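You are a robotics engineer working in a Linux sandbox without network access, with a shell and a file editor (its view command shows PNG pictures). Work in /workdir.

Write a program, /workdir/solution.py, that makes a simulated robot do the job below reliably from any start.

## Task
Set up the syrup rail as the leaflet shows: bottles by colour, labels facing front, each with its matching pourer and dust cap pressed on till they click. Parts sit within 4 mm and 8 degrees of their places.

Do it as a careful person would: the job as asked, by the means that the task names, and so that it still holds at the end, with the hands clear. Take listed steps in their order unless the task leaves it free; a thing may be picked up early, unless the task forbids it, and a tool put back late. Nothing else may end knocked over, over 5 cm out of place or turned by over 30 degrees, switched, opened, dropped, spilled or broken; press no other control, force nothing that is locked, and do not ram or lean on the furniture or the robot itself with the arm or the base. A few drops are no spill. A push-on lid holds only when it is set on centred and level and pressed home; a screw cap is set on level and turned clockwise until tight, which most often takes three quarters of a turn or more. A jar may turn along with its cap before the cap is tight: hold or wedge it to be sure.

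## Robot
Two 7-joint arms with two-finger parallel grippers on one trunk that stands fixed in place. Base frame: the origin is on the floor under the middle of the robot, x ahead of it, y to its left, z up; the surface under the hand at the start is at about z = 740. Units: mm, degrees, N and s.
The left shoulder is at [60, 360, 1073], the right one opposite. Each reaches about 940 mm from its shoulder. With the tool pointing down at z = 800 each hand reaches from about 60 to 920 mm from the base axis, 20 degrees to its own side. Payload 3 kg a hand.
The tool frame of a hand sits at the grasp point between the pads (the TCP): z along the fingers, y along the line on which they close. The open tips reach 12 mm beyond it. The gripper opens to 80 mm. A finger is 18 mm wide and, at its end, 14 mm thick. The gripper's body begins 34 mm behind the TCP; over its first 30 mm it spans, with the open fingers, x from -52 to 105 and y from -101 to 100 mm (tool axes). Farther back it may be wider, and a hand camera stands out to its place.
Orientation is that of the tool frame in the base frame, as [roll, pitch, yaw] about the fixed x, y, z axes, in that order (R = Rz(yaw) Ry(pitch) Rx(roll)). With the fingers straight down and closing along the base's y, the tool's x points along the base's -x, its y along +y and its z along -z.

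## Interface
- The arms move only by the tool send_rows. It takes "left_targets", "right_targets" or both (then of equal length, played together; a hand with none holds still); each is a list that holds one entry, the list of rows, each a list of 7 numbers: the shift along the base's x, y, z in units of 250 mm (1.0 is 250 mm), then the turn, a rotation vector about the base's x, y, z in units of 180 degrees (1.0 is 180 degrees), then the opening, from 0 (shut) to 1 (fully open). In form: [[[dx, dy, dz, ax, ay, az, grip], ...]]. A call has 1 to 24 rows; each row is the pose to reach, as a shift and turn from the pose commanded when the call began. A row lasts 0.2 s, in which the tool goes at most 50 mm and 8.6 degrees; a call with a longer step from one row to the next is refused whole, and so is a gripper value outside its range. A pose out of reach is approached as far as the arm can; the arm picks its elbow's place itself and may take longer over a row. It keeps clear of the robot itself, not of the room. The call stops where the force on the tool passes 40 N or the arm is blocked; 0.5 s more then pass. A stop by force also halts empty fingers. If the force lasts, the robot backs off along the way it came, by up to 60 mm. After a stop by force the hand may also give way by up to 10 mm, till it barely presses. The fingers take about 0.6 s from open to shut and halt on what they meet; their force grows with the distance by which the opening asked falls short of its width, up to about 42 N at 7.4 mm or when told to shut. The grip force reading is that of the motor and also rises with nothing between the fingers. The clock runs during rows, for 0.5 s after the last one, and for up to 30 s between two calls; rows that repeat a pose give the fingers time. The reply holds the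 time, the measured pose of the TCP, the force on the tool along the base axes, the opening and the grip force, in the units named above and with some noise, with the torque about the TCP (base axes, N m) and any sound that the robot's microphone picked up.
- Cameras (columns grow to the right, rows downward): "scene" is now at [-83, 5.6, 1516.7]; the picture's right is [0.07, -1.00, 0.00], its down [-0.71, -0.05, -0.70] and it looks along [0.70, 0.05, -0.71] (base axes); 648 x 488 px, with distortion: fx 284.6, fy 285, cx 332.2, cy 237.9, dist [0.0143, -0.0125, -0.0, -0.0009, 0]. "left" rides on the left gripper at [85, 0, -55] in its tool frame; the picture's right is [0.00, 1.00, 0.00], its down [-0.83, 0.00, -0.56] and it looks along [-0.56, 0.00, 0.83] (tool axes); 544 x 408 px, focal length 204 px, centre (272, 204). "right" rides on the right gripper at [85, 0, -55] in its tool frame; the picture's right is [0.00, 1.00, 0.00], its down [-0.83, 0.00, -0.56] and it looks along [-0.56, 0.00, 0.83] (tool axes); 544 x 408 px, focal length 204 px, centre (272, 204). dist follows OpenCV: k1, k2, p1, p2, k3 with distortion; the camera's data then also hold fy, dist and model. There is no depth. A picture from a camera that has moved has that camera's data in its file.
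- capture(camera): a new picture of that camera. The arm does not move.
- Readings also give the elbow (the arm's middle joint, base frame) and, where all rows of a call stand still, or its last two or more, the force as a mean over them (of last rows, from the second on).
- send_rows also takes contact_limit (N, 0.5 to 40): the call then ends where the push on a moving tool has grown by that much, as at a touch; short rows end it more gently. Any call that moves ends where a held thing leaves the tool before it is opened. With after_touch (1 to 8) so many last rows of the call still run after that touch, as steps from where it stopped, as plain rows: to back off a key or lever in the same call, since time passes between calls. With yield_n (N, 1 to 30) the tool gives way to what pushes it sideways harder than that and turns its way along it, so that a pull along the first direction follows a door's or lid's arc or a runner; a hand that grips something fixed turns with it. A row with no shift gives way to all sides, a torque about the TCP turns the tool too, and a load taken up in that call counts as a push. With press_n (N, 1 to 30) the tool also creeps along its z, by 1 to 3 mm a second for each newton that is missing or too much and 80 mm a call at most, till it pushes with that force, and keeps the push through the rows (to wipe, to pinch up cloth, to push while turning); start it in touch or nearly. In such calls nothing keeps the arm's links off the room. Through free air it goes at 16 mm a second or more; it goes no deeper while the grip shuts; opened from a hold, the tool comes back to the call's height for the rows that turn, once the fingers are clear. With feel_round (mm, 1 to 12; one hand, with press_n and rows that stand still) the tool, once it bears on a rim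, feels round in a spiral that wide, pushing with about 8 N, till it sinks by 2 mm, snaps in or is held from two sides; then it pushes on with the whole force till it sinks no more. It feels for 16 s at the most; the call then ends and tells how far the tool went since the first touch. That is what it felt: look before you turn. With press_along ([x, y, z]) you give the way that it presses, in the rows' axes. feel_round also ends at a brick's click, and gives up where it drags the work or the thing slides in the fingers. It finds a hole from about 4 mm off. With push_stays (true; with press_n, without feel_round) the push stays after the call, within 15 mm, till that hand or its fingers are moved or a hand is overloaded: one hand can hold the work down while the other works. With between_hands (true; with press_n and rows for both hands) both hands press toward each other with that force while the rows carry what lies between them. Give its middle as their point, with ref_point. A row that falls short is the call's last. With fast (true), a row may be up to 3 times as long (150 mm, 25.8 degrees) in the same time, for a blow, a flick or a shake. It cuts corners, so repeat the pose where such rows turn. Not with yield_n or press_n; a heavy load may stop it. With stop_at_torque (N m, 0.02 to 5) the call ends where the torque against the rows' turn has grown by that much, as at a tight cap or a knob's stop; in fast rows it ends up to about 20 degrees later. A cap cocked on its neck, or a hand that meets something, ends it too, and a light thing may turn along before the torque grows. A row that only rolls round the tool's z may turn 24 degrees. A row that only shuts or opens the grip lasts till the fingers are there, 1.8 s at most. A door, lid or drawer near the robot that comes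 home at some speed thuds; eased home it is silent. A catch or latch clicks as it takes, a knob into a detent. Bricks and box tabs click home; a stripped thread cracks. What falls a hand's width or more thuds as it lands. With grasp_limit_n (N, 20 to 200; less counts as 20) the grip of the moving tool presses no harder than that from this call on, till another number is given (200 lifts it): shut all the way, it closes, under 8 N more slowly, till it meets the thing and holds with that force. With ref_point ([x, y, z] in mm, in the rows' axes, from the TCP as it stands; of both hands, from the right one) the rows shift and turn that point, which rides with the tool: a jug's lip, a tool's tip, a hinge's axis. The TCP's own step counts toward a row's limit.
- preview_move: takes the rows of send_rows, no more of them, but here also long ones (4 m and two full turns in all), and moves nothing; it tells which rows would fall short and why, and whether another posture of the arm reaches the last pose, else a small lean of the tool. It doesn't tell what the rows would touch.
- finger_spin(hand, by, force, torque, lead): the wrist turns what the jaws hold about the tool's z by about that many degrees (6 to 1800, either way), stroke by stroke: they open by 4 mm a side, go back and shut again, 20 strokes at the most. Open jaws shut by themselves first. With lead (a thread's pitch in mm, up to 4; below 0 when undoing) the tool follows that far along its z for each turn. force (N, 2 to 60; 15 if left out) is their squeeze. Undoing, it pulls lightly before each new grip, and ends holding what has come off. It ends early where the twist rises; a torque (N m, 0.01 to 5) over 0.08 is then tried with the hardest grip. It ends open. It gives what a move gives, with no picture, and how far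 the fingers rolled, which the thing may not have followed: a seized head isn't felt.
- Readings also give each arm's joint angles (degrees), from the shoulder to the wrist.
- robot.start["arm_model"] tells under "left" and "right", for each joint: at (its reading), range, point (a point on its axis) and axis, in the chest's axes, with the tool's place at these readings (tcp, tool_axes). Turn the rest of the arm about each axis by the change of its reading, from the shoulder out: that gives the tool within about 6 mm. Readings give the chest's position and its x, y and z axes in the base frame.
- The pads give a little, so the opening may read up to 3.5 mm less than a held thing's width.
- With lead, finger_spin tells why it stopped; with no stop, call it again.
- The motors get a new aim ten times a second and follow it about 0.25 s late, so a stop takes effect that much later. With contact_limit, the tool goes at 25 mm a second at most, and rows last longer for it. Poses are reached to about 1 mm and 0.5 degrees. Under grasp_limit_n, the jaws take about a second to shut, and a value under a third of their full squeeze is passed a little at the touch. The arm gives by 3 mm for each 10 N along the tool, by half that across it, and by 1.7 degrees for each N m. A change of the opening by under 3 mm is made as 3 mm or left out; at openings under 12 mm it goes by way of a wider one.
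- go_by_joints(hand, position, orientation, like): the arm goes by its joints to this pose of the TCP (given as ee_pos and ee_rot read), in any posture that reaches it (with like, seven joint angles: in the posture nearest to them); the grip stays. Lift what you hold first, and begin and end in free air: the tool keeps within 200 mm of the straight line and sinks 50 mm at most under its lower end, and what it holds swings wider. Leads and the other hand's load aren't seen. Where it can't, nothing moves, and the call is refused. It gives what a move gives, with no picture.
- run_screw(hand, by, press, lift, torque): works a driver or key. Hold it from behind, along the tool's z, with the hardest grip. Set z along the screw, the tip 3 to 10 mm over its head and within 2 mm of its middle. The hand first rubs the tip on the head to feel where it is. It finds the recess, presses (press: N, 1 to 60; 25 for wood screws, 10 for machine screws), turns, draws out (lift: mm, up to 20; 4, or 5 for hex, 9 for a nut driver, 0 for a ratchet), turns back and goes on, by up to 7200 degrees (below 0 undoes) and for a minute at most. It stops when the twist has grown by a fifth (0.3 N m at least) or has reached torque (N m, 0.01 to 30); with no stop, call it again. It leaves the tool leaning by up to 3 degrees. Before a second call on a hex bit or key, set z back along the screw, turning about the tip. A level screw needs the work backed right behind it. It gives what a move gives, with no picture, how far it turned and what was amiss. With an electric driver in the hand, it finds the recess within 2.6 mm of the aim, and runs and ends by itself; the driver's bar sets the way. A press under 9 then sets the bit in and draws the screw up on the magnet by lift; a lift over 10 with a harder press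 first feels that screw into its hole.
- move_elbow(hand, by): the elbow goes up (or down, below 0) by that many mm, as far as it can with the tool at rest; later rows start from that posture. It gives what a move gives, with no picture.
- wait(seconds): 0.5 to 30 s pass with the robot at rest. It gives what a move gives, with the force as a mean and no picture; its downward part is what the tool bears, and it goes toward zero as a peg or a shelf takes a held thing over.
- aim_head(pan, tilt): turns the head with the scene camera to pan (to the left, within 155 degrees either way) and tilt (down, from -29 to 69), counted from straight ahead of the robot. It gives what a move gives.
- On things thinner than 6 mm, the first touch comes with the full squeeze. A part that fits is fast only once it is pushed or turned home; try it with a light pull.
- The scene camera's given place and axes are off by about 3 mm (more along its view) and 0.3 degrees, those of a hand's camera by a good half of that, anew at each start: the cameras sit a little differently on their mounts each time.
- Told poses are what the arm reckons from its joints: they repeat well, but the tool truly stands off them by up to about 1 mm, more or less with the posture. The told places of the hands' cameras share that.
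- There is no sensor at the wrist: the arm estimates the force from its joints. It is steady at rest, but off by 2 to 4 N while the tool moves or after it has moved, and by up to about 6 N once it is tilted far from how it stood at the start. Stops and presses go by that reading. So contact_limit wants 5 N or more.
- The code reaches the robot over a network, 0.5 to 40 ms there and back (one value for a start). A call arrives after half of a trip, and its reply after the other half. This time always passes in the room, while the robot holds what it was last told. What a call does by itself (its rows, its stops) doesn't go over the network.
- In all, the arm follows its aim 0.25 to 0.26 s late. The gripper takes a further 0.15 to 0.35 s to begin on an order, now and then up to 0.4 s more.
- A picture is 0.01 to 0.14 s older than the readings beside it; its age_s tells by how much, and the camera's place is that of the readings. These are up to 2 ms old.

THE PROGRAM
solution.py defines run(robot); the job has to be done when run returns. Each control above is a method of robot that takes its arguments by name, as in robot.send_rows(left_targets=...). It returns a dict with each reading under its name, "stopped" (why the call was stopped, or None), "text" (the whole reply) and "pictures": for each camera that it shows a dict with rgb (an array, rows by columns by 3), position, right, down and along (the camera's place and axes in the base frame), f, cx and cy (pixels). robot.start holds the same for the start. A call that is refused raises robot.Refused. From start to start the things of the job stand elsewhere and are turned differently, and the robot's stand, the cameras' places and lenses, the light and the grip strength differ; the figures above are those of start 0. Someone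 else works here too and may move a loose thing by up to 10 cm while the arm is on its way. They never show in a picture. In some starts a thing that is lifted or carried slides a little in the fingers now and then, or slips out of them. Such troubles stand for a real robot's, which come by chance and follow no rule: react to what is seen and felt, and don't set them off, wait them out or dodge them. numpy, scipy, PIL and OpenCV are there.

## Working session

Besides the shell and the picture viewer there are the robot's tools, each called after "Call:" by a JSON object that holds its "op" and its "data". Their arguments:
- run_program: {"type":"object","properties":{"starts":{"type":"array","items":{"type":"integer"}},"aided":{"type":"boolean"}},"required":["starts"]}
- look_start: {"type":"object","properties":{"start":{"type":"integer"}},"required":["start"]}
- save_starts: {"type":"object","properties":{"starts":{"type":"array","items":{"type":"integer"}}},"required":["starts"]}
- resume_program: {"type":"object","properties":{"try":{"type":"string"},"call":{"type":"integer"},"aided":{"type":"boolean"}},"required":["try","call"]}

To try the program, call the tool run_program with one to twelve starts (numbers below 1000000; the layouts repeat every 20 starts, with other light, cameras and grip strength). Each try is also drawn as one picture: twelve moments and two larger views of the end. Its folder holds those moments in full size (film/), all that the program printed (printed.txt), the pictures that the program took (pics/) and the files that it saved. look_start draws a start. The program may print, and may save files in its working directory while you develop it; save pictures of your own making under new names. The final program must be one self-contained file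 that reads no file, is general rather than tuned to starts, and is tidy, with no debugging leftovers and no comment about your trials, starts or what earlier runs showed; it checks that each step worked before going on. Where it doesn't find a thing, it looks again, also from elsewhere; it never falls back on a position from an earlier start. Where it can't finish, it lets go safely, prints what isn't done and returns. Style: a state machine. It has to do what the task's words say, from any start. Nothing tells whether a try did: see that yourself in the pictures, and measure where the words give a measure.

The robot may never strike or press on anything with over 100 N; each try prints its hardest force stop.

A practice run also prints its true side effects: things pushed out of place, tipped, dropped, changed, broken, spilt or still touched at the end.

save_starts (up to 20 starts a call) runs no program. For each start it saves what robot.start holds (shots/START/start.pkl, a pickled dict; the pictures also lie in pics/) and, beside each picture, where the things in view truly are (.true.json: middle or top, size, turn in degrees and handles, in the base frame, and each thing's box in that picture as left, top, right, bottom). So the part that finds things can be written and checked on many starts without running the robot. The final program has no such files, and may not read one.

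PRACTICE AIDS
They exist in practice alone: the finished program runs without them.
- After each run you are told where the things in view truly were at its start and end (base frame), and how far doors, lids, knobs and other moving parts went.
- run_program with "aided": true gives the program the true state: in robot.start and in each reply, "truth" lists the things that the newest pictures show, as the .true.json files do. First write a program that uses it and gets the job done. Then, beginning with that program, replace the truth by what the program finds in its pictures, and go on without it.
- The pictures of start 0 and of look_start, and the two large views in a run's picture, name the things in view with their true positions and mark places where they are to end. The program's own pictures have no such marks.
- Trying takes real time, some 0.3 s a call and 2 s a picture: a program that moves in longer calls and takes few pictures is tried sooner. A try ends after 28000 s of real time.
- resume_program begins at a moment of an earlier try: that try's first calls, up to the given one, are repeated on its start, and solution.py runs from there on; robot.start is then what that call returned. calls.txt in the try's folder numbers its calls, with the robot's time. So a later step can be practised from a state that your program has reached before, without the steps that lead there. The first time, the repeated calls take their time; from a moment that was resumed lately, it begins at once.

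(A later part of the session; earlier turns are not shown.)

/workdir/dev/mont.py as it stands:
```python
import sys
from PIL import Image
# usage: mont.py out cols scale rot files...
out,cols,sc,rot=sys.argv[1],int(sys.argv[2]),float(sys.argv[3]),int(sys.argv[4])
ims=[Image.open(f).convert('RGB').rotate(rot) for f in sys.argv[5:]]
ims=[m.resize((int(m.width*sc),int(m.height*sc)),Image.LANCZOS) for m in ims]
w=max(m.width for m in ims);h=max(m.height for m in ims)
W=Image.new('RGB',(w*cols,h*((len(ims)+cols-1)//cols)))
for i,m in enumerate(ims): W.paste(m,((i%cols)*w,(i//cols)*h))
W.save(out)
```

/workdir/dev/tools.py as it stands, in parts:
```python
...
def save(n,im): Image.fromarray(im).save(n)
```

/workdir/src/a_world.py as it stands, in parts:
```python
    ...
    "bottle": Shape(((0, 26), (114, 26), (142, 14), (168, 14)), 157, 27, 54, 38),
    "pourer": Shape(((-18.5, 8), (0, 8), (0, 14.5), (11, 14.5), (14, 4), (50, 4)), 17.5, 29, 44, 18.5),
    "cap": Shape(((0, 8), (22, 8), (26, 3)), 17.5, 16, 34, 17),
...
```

View /workdir/start0/pics/000_scene.png

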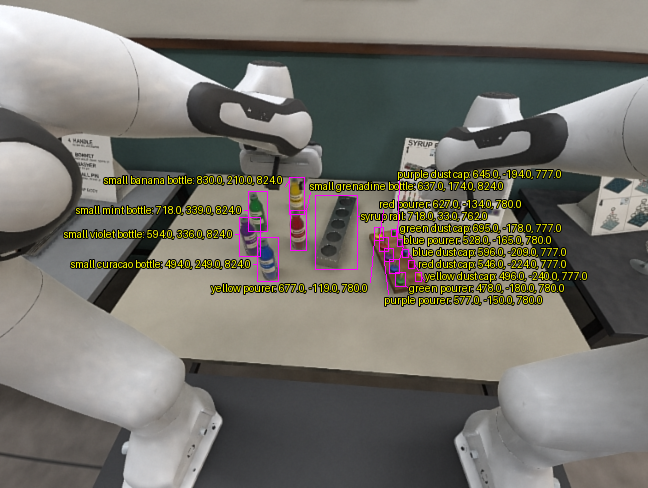

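```bash
cd /workdir; ls runs/004_start0/pics | head -100 | tr '\n' ' '; echo; ls runs/007_start0/pics | tr '\n' ' '; echo; cat dev/base.py; cat dev/e4.py; cat shots/0/pics/000_scene.json; echo; cat shots/0/pics/000_left.json; echo; head -c 1500 shots/0/pics/000_scene.true.json
```

```text
000_left.json 000_left.png 000_right.json 000_right.png 000_scene.json 000_scene.png 002_left.json 002_left.png 004_left.json 004_left.png 006_left.json 006_left.png 009_left.json 009_left.png 011_left.json 011_left.png 013_left.json 013_left.png 017_right.json 017_right.png 019_right.json 019_right.png 020_left.json 020_left.png 023_right.json 023_right.png 025_right.json 025_right.png 031_left.json 031_left.png 034_left.json 034_left.png 036_left.json 036_left.png 038_left.json 038_left.png 042_right.json 042_right.png 044_right.json 044_right.png 047_right.json 047_right.png 050_right.json 050_right.png 053_right.json 053_right.png 057_right.json 057_right.png 061_left.json 061_left.png 063_left.json 063_left.png 065_left.json 065_left.png 072_right.json 072_right.png 074_right.json 074_right.png 079_right.json 079_right.png 083_right.json 083_right.png 086_right.json 086_right.png 089_right.json 089_right.png 091_right.json 091_right.png 093_right.json 093_right.png 097_right.json 097_right.png 101_left.json 101_left.png 104_left.json 104_left.png 110_right.json 110_right.png 112_right.json 112_right.png 117_right.json 117_right.png 121_right.json 121_right.png 
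000_left.json 000_left.png 000_right.json 000_right.png 000_scene.json 000_scene.png 006_left.json 006_left.png 008_left.json 008_left.png 010_left.json 010_left.png 013_left.json 013_left.png 015_left.json 015_left.png 018_left.json 018_left.png 034_left.json 034_left.png 039_left.json 039_left.png 045_left.json 045_left.png 051_left.json 051_left.png 057_left.json 057_left.png 063_left.json 063_left.png 066_left.json 066_left.png 082_right.json 082_right.png 088_right.json 088_right.png 094_right.json 094_right.png 100_right.json 100_right.png 105_right.json 105_right.png 111_right.json 111_right.png 117_right.json 117_right.png 121_right.json 121_right.png 134_right.json 134_right.png 140_right.json 140_right.png 145_right.json 145_right.png 151_right.json 151_right.png 156_right.json 156_right.png 162_right.json 162_right.png 167_right.json 167_right.png 172_right.json 172_right.png 
import math, time, pickle
import numpy as np
import cv2
from scipy.spatial.transform import Rotation as Rot
np.set_printoptions(precision=1, suppress=True, linewidth=200)
DOWN = np.diag([-1.0, 1.0, -1.0])
def rz(d): return Rot.from_euler('z', d, degrees=True).as_matrix()
def ry(d): return Rot.from_euler('y', d, degrees=True).as_matrix()
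def rx(d): return Rot.from_euler('x', d, degrees=True).as_matrix()
def ori(az, tilt=0): return rz(az) @ ry(-tilt) @ DOWN   # tilt>0: fingers point the way the camera looks (camera low)

class Arm:
    def __init__(s, robot, name):
        s.robot, s.name = robot, name
        s.read(robot.start); s.grip = 1.0; s.az=0; s.tilt=0
    def read(s, r):
        s.last = r
        s.p = np.array(r[s.name+'_ee_pos'], float)
        s.R = Rot.from_euler('xyz', r[s.name+'_ee_rot'], degrees=True).as_matrix()
        s.gap = r[s.name+'_finger_gap']; s.F = np.array(r[s.name+'_ft_force'])
        s.q = np.array(r[s.name+'_joint angles'])
    def move(s, p=None, az=None, tilt=None, grip=None, step=40, astep=7.5, hold=0, **kw):
        still = p is None and az is None and tilt is None
        p0,R0=s.p.copy(),s.R.copy()
        p = p0 if p is None else np.array(p, float)
        az = s.az if az is None else az; tilt = s.tilt if tilt is None else tilt
        if grip is not None: s.grip = grip
        n = max(1, int(math.ceil(max(np.linalg.norm(p-p0)/step, np.hypot(az-s.az,tilt-s.tilt)/astep))))
        fr = [(i+1)/n for i in range(n)] + [1.0]*hold
        poses=[(p0+(p-p0)*f, R0 if still else ori(s.az+(az-s.az)*f, s.tilt+(tilt-s.tilt)*f)) for f in fr]
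        s.az,s.tilt=az,tilt
        while poses:
            part, poses = poses[:20], poses[20:]
            rows = [[*((a-p0)/250), *(Rot.from_matrix(B@R0.T).as_rotvec(degrees=True)/180), s.grip] for a,B in part]
            rows = [[float(v) for v in r] for r in rows]
            r = s.robot.send_rows(**{s.name+'_targets': [rows]}, **kw)
            p0,R0=part[-1]
            s.read(r)
            if r['stopped']: break
        return r
    def look(s):
        r = s.robot.capture(camera=s.name); s.truth={t['name']:t for t in r.get('truth',[])}
        return r['pictures'][s.name]
CAM = np.array([85.0,0,-55])
def brief(a,tag=''):
    r=a.last
    extra=[l[:150] for l in r['text'].split('\n') if not any(l.startswith(k) for k in ('left_','right_','chest','head','time_s','left joints','right joints','stops so far'))]
    e=Rot.from_matrix(a.R@ori(a.az,a.tilt).T).as_rotvec(degrees=True)
    print(tag,a.name[0],'p',a.p,'e',e,'q',np.round(a.q).astype(int),'F',a.F,'gap',a.gap,'t',r['time_s'],extra)
def run(robot):
    L, Rr = Arm(robot,'left'), Arm(robot,'right')
    th={t['name']:t for t in robot.start['truth']}
    Rr.move([450,-200,1060],grip=0.4)
    L.move([450,200,1080],az=-90); L.move([450,90,1080],tilt=45); brief(L)
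    for az in (0,45,90,135,180):
        Rr.move(az=az); L.look(); brief(Rr)
    Rr.move([450,-200,1060],az=90,tilt=60); L.look(); brief(Rr)
    Rr.move([500,-300,1050],az=0,tilt=0); L.move([450,250,1080],az=0,tilt=0)
    rail=th['syrup rail']; a=np.radians(rail['yaw']); U=np.array([np.cos(a),np.sin(a),0])
    pock=np.array(rail['centre'])+70*U   # blue
    b=th['small curacao bottle']; bp=np.array(b['centre'])
    L.move([bp[0],bp[1],930]); L.move([bp[0],bp[1],897],step=10)
    L.move(grip=0,hold=4); brief(L,'grip')
    L.move([bp[0],bp[1],1080],step=25); L.move([pock[0],pock[1],1080],az=-79,step=25); L.move([pock[0],pock[1],960],step=25)
    for dx,dy in ((2,0),(3,0),(4,0),(0,4),(6,0),(0,0)):
        L.move([pock[0]+dx,pock[1]+dy,950]);L.move([pock[0]+dx,pock[1]+dy,950]);  brief(L,'over')
        L.move([pock[0]+dx,pock[1]+dy,895],step=3,contact_limit=6); brief(L,'down %d %d'%(dx,dy)); L.look(); print(L.truth['small curacao bottle'],L.truth['syrup rail']['centre'])
        if dx or dy: L.move([L.p[0],L.p[1],950],step=10)
    L.move(grip=0.7,hold=4); L.move([pock[0],pock[1],1000]); L.look(); print(L.truth['small curacao bottle'])
    pock=np.array(L.truth['small curacao bottle']['centre'])
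    L.move([450,300,1050],az=0,grip=1)
    q=np.array(th['blue pourer']['centre'])
    Rr.move([q[0],q[1],830],az=17,grip=0.55); Rr.move([q[0],q[1],782],step=6); Rr.move([q[0],q[1],782])
    Rr.move(grip=0,hold=4); Rr.move([q[0],q[1],1000],step=20); Rr.move([pock[0],pock[1],1000],az=30); Rr.move([pock[0],pock[1],960])
    for dx,dy in ((2,0),(3,0),(4,0),(0,4),(0,5),(6,0),(0,0)):
        Rr.move([pock[0]+dx,pock[1]+dy,956]);Rr.move([pock[0]+dx,pock[1]+dy,956]);  brief(Rr,'over')
        Rr.move([pock[0]+dx,pock[1]+dy,925],step=2,contact_limit=5); brief(Rr,'down %d %d'%(dx,dy)); Rr.look(); print(Rr.truth['blue pourer'],Rr.truth['small curacao bottle']['centre'])
        if dx or dy: Rr.move([Rr.p[0],Rr.p[1],956],step=10)
    r=Rr.move(Rr.p+[0,0,-12],step=1,contact_limit=22); brief(Rr,'push'); print(r['text'])
    Rr.move(grip=0.6,hold=4); brief(Rr,'open')
    Rr.move([pock[0],pock[1],1000]); brief(Rr); Rr.look(); print(Rr.truth['blue pourer'])
    pock=np.array(Rr.truth['blue pourer']['centre'])
    q=np.array(th['blue dust cap']['centre'])
    Rr.move([q[0],q[1],1000],az=17,grip=0.4); Rr.move([q[0],q[1],830]); Rr.move([q[0],q[1],782],step=6); Rr.move([q[0],q[1],782])
    Rr.move(grip=0,hold=4); Rr.move([q[0],q[1],1020],step=20); Rr.move([pock[0],pock[1],1020],az=30); 
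    for dx,dy in ((2,0),(3,0),(4,0),(0,4),(0,5),(6,0),(0,0)):
        Rr.move([pock[0]+dx,pock[1]+dy,988]);Rr.move([pock[0]+dx,pock[1]+dy,988]);  brief(Rr,'over')
        Rr.move([pock[0]+dx,pock[1]+dy,958],step=2,contact_limit=5); brief(Rr,'down %d %d'%(dx,dy)); Rr.look(); print(Rr.truth['blue dust cap'],Rr.truth['blue pourer']['centre'])
        if dx or dy: Rr.move([Rr.p[0],Rr.p[1],988],step=10)
    r=Rr.move(hold=8,press_n=20); print(r['text'])
    Rr.move(grip=0.6,hold=4); brief(Rr,'open')
    Rr.move([pock[0],pock[1],1030]); brief(Rr); Rr.look()
{"position": [-83.0, 5.6, 1516.7], "right": [0.0688, -0.9976, 0.0], "down": [-0.7087, -0.0489, -0.7038], "along": [0.7021, 0.0484, -0.7104], "f": 284.6, "cx": 332.2, "cy": 237.9, "fy": 285.0, "dist": [0.0143, -0.0125, -0.0, -0.0009, 0], "model": "radial", "age_s": 0.097}
{"position": [457.9, 172.4, 1132.5], "right": [-0.0008, 1.0, 0.0001], "down": [0.8272, 0.0007, 0.5619], "along": [0.5619, 0.0005, -0.8272], "f": 203.9, "cx": 272.0, "cy": 204.0, "age_s": 0.095}
{"time_s": 0.0, "things": [{"name": "syrup rail", "centre": [718.0, 33.0, 762.0], "size": [360.0, 76.0, 44.0], "yaw": 170.0, "tilt": 0, "foot_top_z": [740.0, 784.0], "box": [315, 195, 357, 269]}, {"name": "small grenadine bottle", "centre": [637.0, 174.0, 824.0], "size": [52.0, 52.0, 168.0], "yaw": -67.0, "tilt": 0, "foot_top_z": [740.0, 908.0], "box": [290, 210, 306, 250]}, {"name": "small mint bottle", "centre": [718.0, 339.0, 824.0], "size": [52.0, 52.0, 168.0], "yaw": -114.0, "tilt": 0, "foot_top_z": [740.0, 908.0], "box": [248, 191, 267, 231]}, {"name": "small banana bottle", "centre": [830.0, 210.0, 824.0], "size": [52.0, 52.0, 168.0], "yaw": -88.0, "tilt": 0, "foot_top_z": [740.0, 908.0], "box": [289, 177, 304, 214]}, {"name": "small curacao bottle", "centre":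 [494.0, 249.0, 824.0], "size": [52.0, 52.0, 168.0], "yaw": -111.0, "tilt": 0, "foot_top_z": [740.0, 908.0], "box": [257, 237, 278, 281]}, {"name": "small violet bottle", "centre": [594.0, 336.0, 824.0], "size": [52.0, 52.0, 168.0], "yaw": -19.0, "tilt": 0, "foot_top_z": [740.0, 908.0], "box": [239, 217, 260, 256]}, {"name": "red pourer", "centre": [627.0, -134.0, 780.0], "size": [29.0, 29.0, 68.0], "yaw": -73.0, "tilt": 0, "foot_top_z": [745.0, 814.0], "box": [379, 237, 388, 251]}, {"name": "red dust cap", "centre": [546.0, -224.0, 777.0], "size": [16.0, 16.0, 26.0], "yaw": -73.0, "tilt": 0, "foot_top_z": [764.0, 790.0], "box": [408, 260, 414, 268]}, {"name": "green pourer", "centre": [478.0, -180.0, 780.0], "siz
```

```bash
cd /workdir; P=runs/004_start0/pics; python3 dev/mont.py v/m1.png 3 1 180 $P/002_left.png $P/004_left.png $P/006_left.png $P/009_left.png $P/011_left.png $P/013_left.png $P/017_right.png $P/019_right.png $P/031_left.png $P/034_left.png $P/036_left.png $P/038_left.png; python3 dev/mont.py v/m2.png 3 1 180 $P/042_right.png $P/044_right.png $P/047_right.png $P/050_right.png $P/053_right.png $P/057_right.png $P/061_left.png $P/072_right.png $P/079_right.png $P/086_right.png $P/093_right.png $P/112_right.png
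```

```text
(no output)
```

View /workdir/v/m1.png

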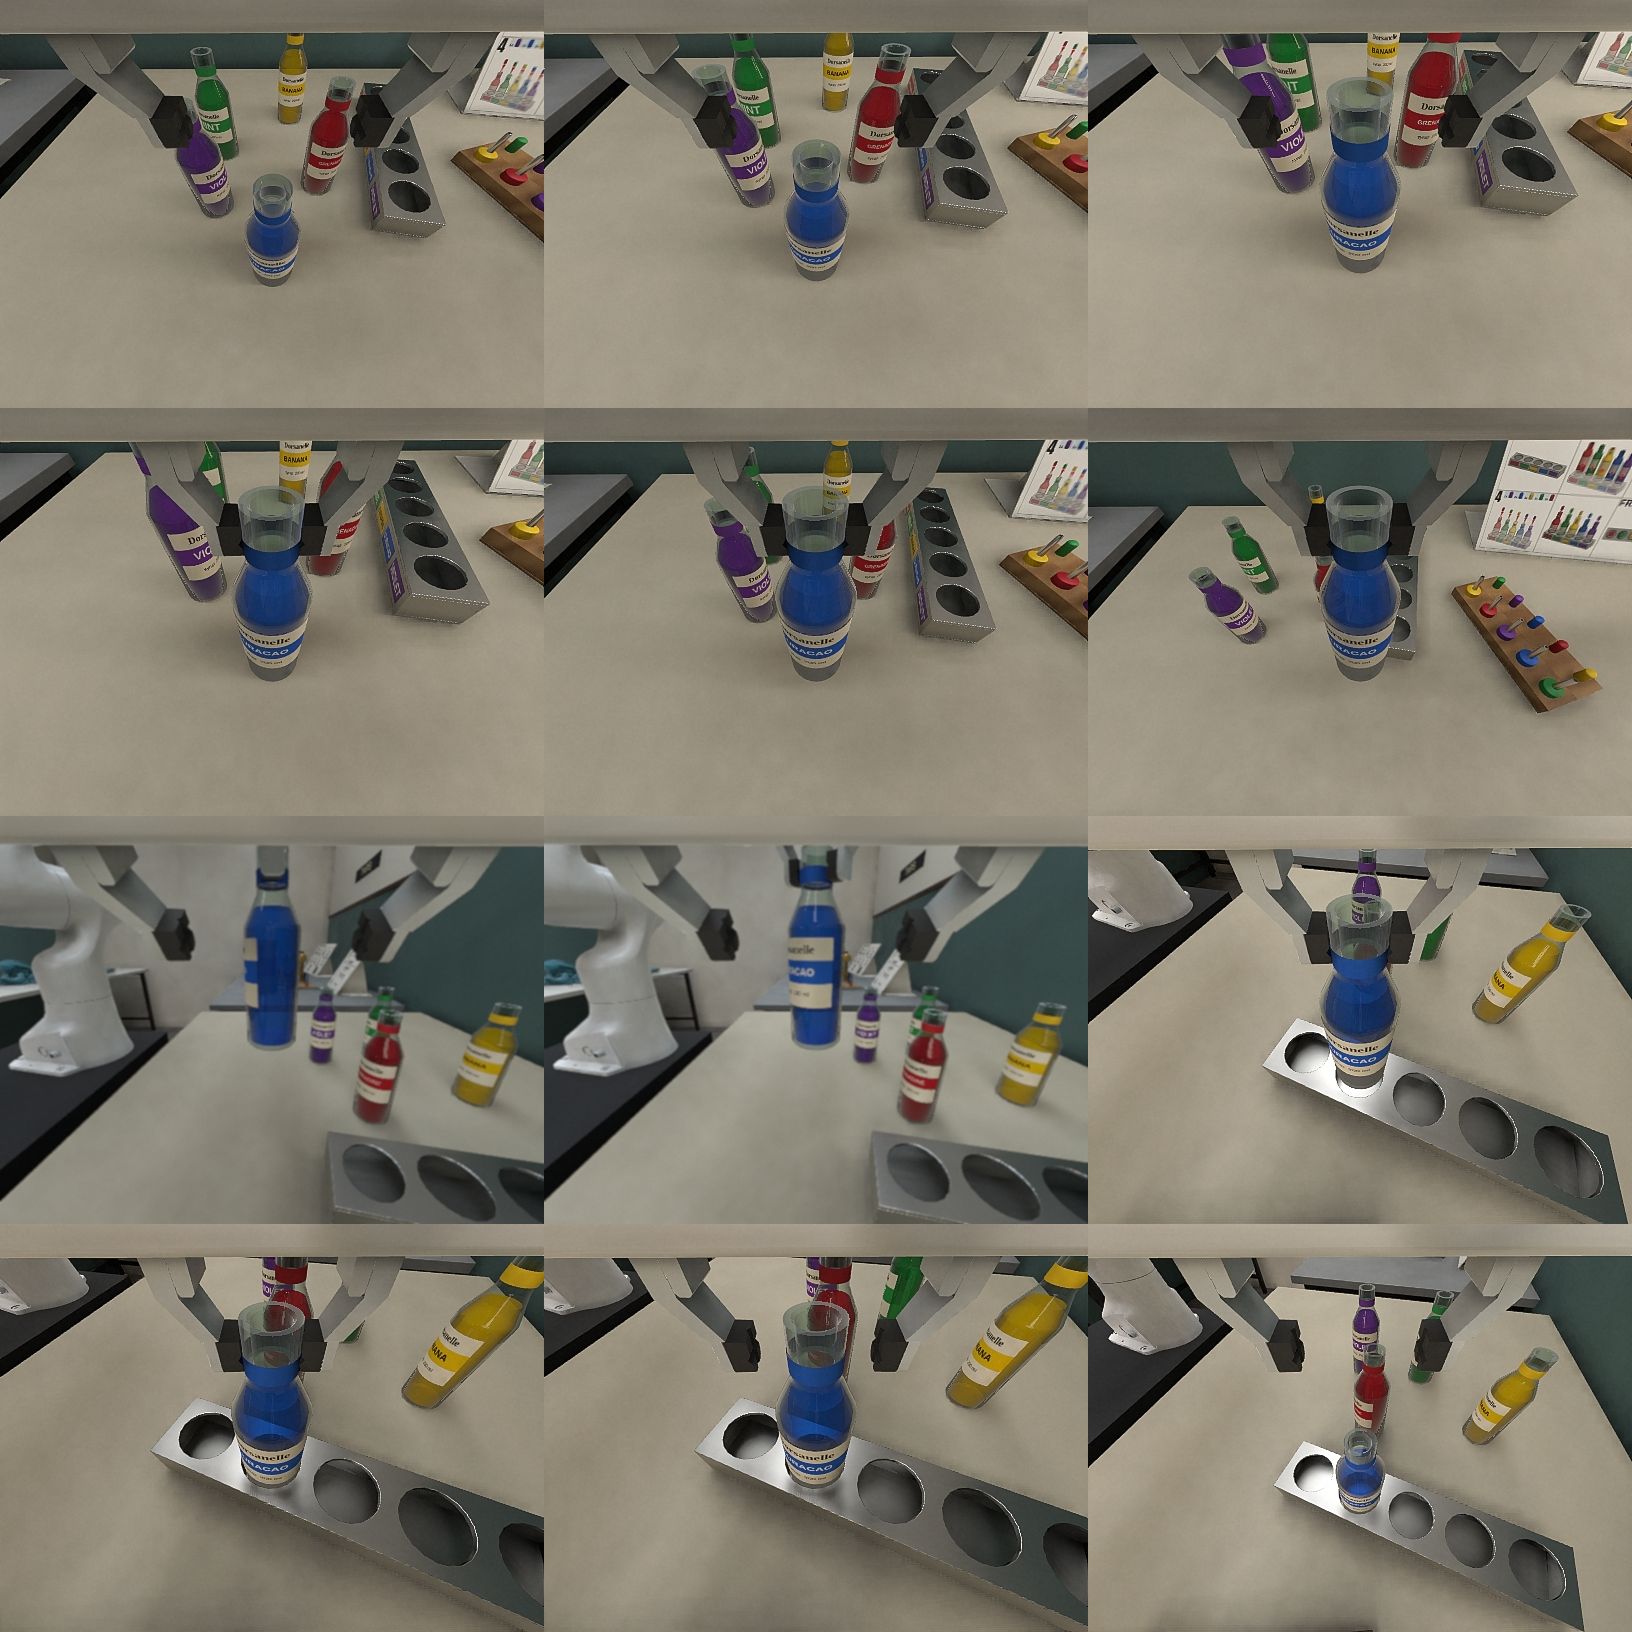

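View /workdir/v/m2.png

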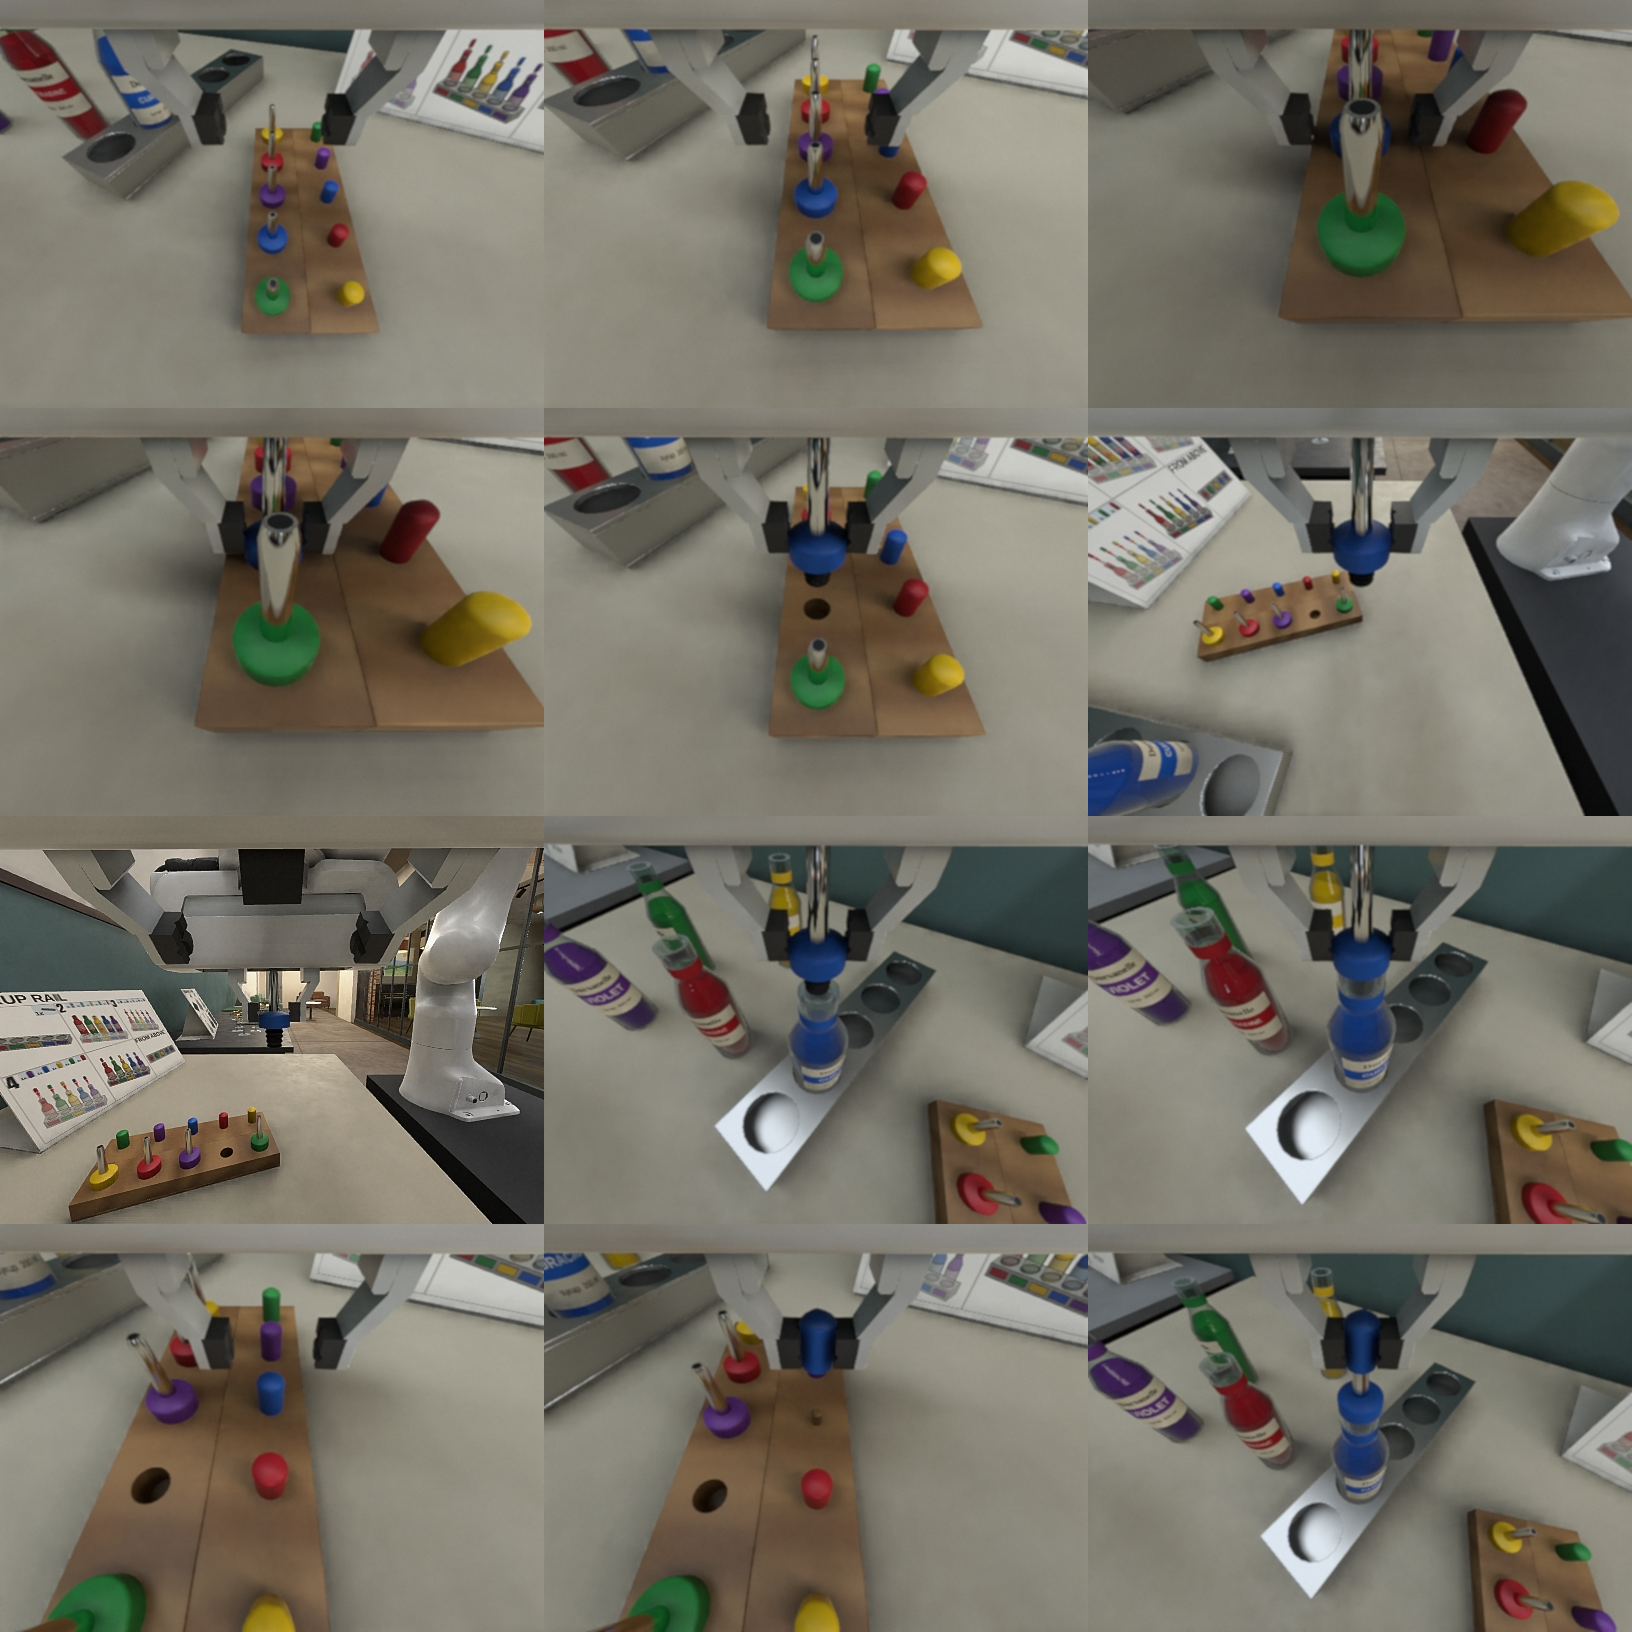

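```bash
cd /workdir; df -h . | tail -1; cp src/a_world.py /tmp/a_old.py; sed -i 's/(14, 4), (50, 4)), 17.5, 29, 44, 18.5)/(14, 4), (50, 4)), 29, 8, 28, 18.5)/' src/a_world.py; (OMP_NUM_THREADS=1 python3 dev/simplan.py 0 1 2 3 4 > /tmp/p1.txt & OMP_NUM_THREADS=1 python3 dev/simplan.py 8 10 14 5 6 > /tmp/p2.txt; wait); cat /tmp/p1.txt /tmp/p2.txt; python3 - <<'E'
import sys; sys.path.insert(0,'dev')
from tools import *
a=Image.open('runs/004_start0/pics/061_left.png').rotate(180).crop((230,130,320,250)).resize((720,960),Image.BICUBIC)
b=Image.open('runs/004_start0/pics/061_left.png').rotate(180).crop((70,280,230,400)).resize((1280,960),Image.BICUBIC)
W=Image.new('RGB',(2000,960)); W.paste(a,(0,0)); W.paste(b,(720,0)); W.resize((1500,720)).save('v/z.png')
E
```

```text
/dev/vda        252G  1.5G   80G   2% /
0 red:l-25/c33/h978 gre:l-15/c17/h978 yel:l0/c9/h978 blu:r0/c1/h978 pur:l0/c3/h978 
     red:r-35/c52/h988 gre:l-15/c17/h988 yel:r0/c3/h988 blu:r0/c0/h988 pur:l0/c0/h988 
     red:l-25/c42/h1010 gre:r-15/c19/h1010 yel:l0/c0/h1010 blu:r0/c0/h1010 pur:r0/c0/h1010 
     9s
1 red:l-35/c41/h978 gre:l-25/c41/h1058#4 yel:l0/c10/h978 blu:r0/c0/h978 pur:l0/c2/h1058 
     [red pourer none/0] gre:l-25/c36/h988 red:r0/c97/h898*RELAY red:l-35/c61/h1048 yel:r-15/c18/h988 blu:r0/c0/h988 pur:r0/c0/h988 
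     red:r0/c74/h846*RELAY red:l-35/c39/h1010 gre:r-25/c43/h1010 yel:r-15/c15/h1010 blu:r0/c0/h1010 pur:r0/c0/h1010 
     11s
2 pur:l0/c3/h1058 blu:l0/c2/h978 yel:l-15/c17/h978 gre:l0/c2/h1098 red:l0/c2/h978 
     red:r0/c6/h988 gre:l0/c0/h988 yel:r0/c1/h988 blu:l0/c0/h988 pur:r0/c1/h988 
     red:r0/c7/h1010 gre:r0/c0/h1010 yel:r0/c0/h1010 blu:r0/c0/h1010 pur:r0/c0/h1010 
     9s
3 red:l0/c4/h978 gre:l0/c2/h978 yel:l0/c3/h978 blu:l0/c8/h978 pur:l0/c4/h978 
     pur:l0/c2/h988 blu:l0/c1/h988 yel:r-15/c28/h988 gre:l0/c0/h988 red:r0/c3/h988 
     pur:l-25/c36/h1010 blu:l-15/c18/h1010 yel:l0/c0/h1010 gre:r-15/c16/h1010 red:r0/c4/h1010 
     8s
4 pur:l0/c2/h1098 blu:l0/c4/h978 yel:l0/c1/h1098 gre:l0/c3/h1058 red:l0/c3/h1098 
     pur:l0/c1/h988 blu:l0/c1/h988 yel:l0/c0/h988 gre:l0/c0/h988 red:l0/c0/h1008 
     pur:l0/c0/h1010 blu:l0/c0/h1010 yel:l0/c0/h1010 gre:l0/c0/h1010 red:r0/c0/h1010 
     10s
8 pur:l-25/c33/h978 blu:l-15/c22/h978 yel:l0/c12/h978 gre:l0/c1/h978 red:l0/c1/h978 
     red:r-25/c50/h988 gre:l0/c0/h988 yel:r-15/c16/h988 blu:r0/c9/h988 pur:r0/c2/h988 
     red:l-15/c19/h1010 gre:r-25/c24/h1010 yel:l0/c9/h1010 blu:r0/c10/h1010 pur:r0/c3/h1010 
     7s
10 pur:l0/c1/h1098 blu:l0/c1/h978 yel:l0/c7/h978 gre:l0/c2/h1098 red:l0/c1/h978 
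     red:r-35/c55/h988 gre:l0/c1/h988 yel:r-15/c15/h988 blu:l0/c0/h988 pur:r0/c0/h988 
     red:l0/c6/h1010 gre:r-25/c24/h1010 yel:l0/c0/h1010 blu:r0/c2/h1010 pur:r0/c0/h1010 
     8s
14 pur:l-15/c17/h1098#3 blu:r0/c2/h978 yel:l0/c11/h978 gre:l0/c6/h978 red:l0/c1/h978 
     red:r-25/c42/h988 gre:r-15/c18/h988 yel:r0/c0/h988 blu:r0/c0/h988 pur:r0/c1/h988 
     red:r-25/c28/h1010 gre:r-15/c18/h1010 yel:r0/c1/h1010 blu:r0/c0/h1010 pur:r0/c0/h1010 
     9s
5 pur:l-15/c17/h1098#3 blu:l0/c2/h978 [yellow bottle none/2] gre:l0/c3/h1098 yel:l-25/c64/h1072*RELAY yel:r0/c0/h978 red:l0/c3/h1098 
     pur:r-15/c36/h988 blu:r0/c4/h988 yel:r0/c0/h988 gre:r0/c0/h988 red:r0/c0/h988 
     pur:r-15/c28/h1010 blu:r0/c6/h1010 yel:r0/c0/h1010 gre:r0/c0/h1010 red:r0/c0/h1010 
     11s
6 red:l0/c1/h978 gre:l0/c1/h1098 yel:l0/c2/h978 blu:l0/c2/h978 pur:l0/c3/h978 
     red:l0/c9/h988 gre:l0/c0/h988 yel:r-15/c15/h988 blu:l0/c0/h988 pur:l0/c0/h988 
     red:l0/c4/h1010 gre:r-15/c19/h1010 yel:l0/c0/h1010 blu:l0/c0/h1010 pur:r0/c0/h1010 
     9s
```

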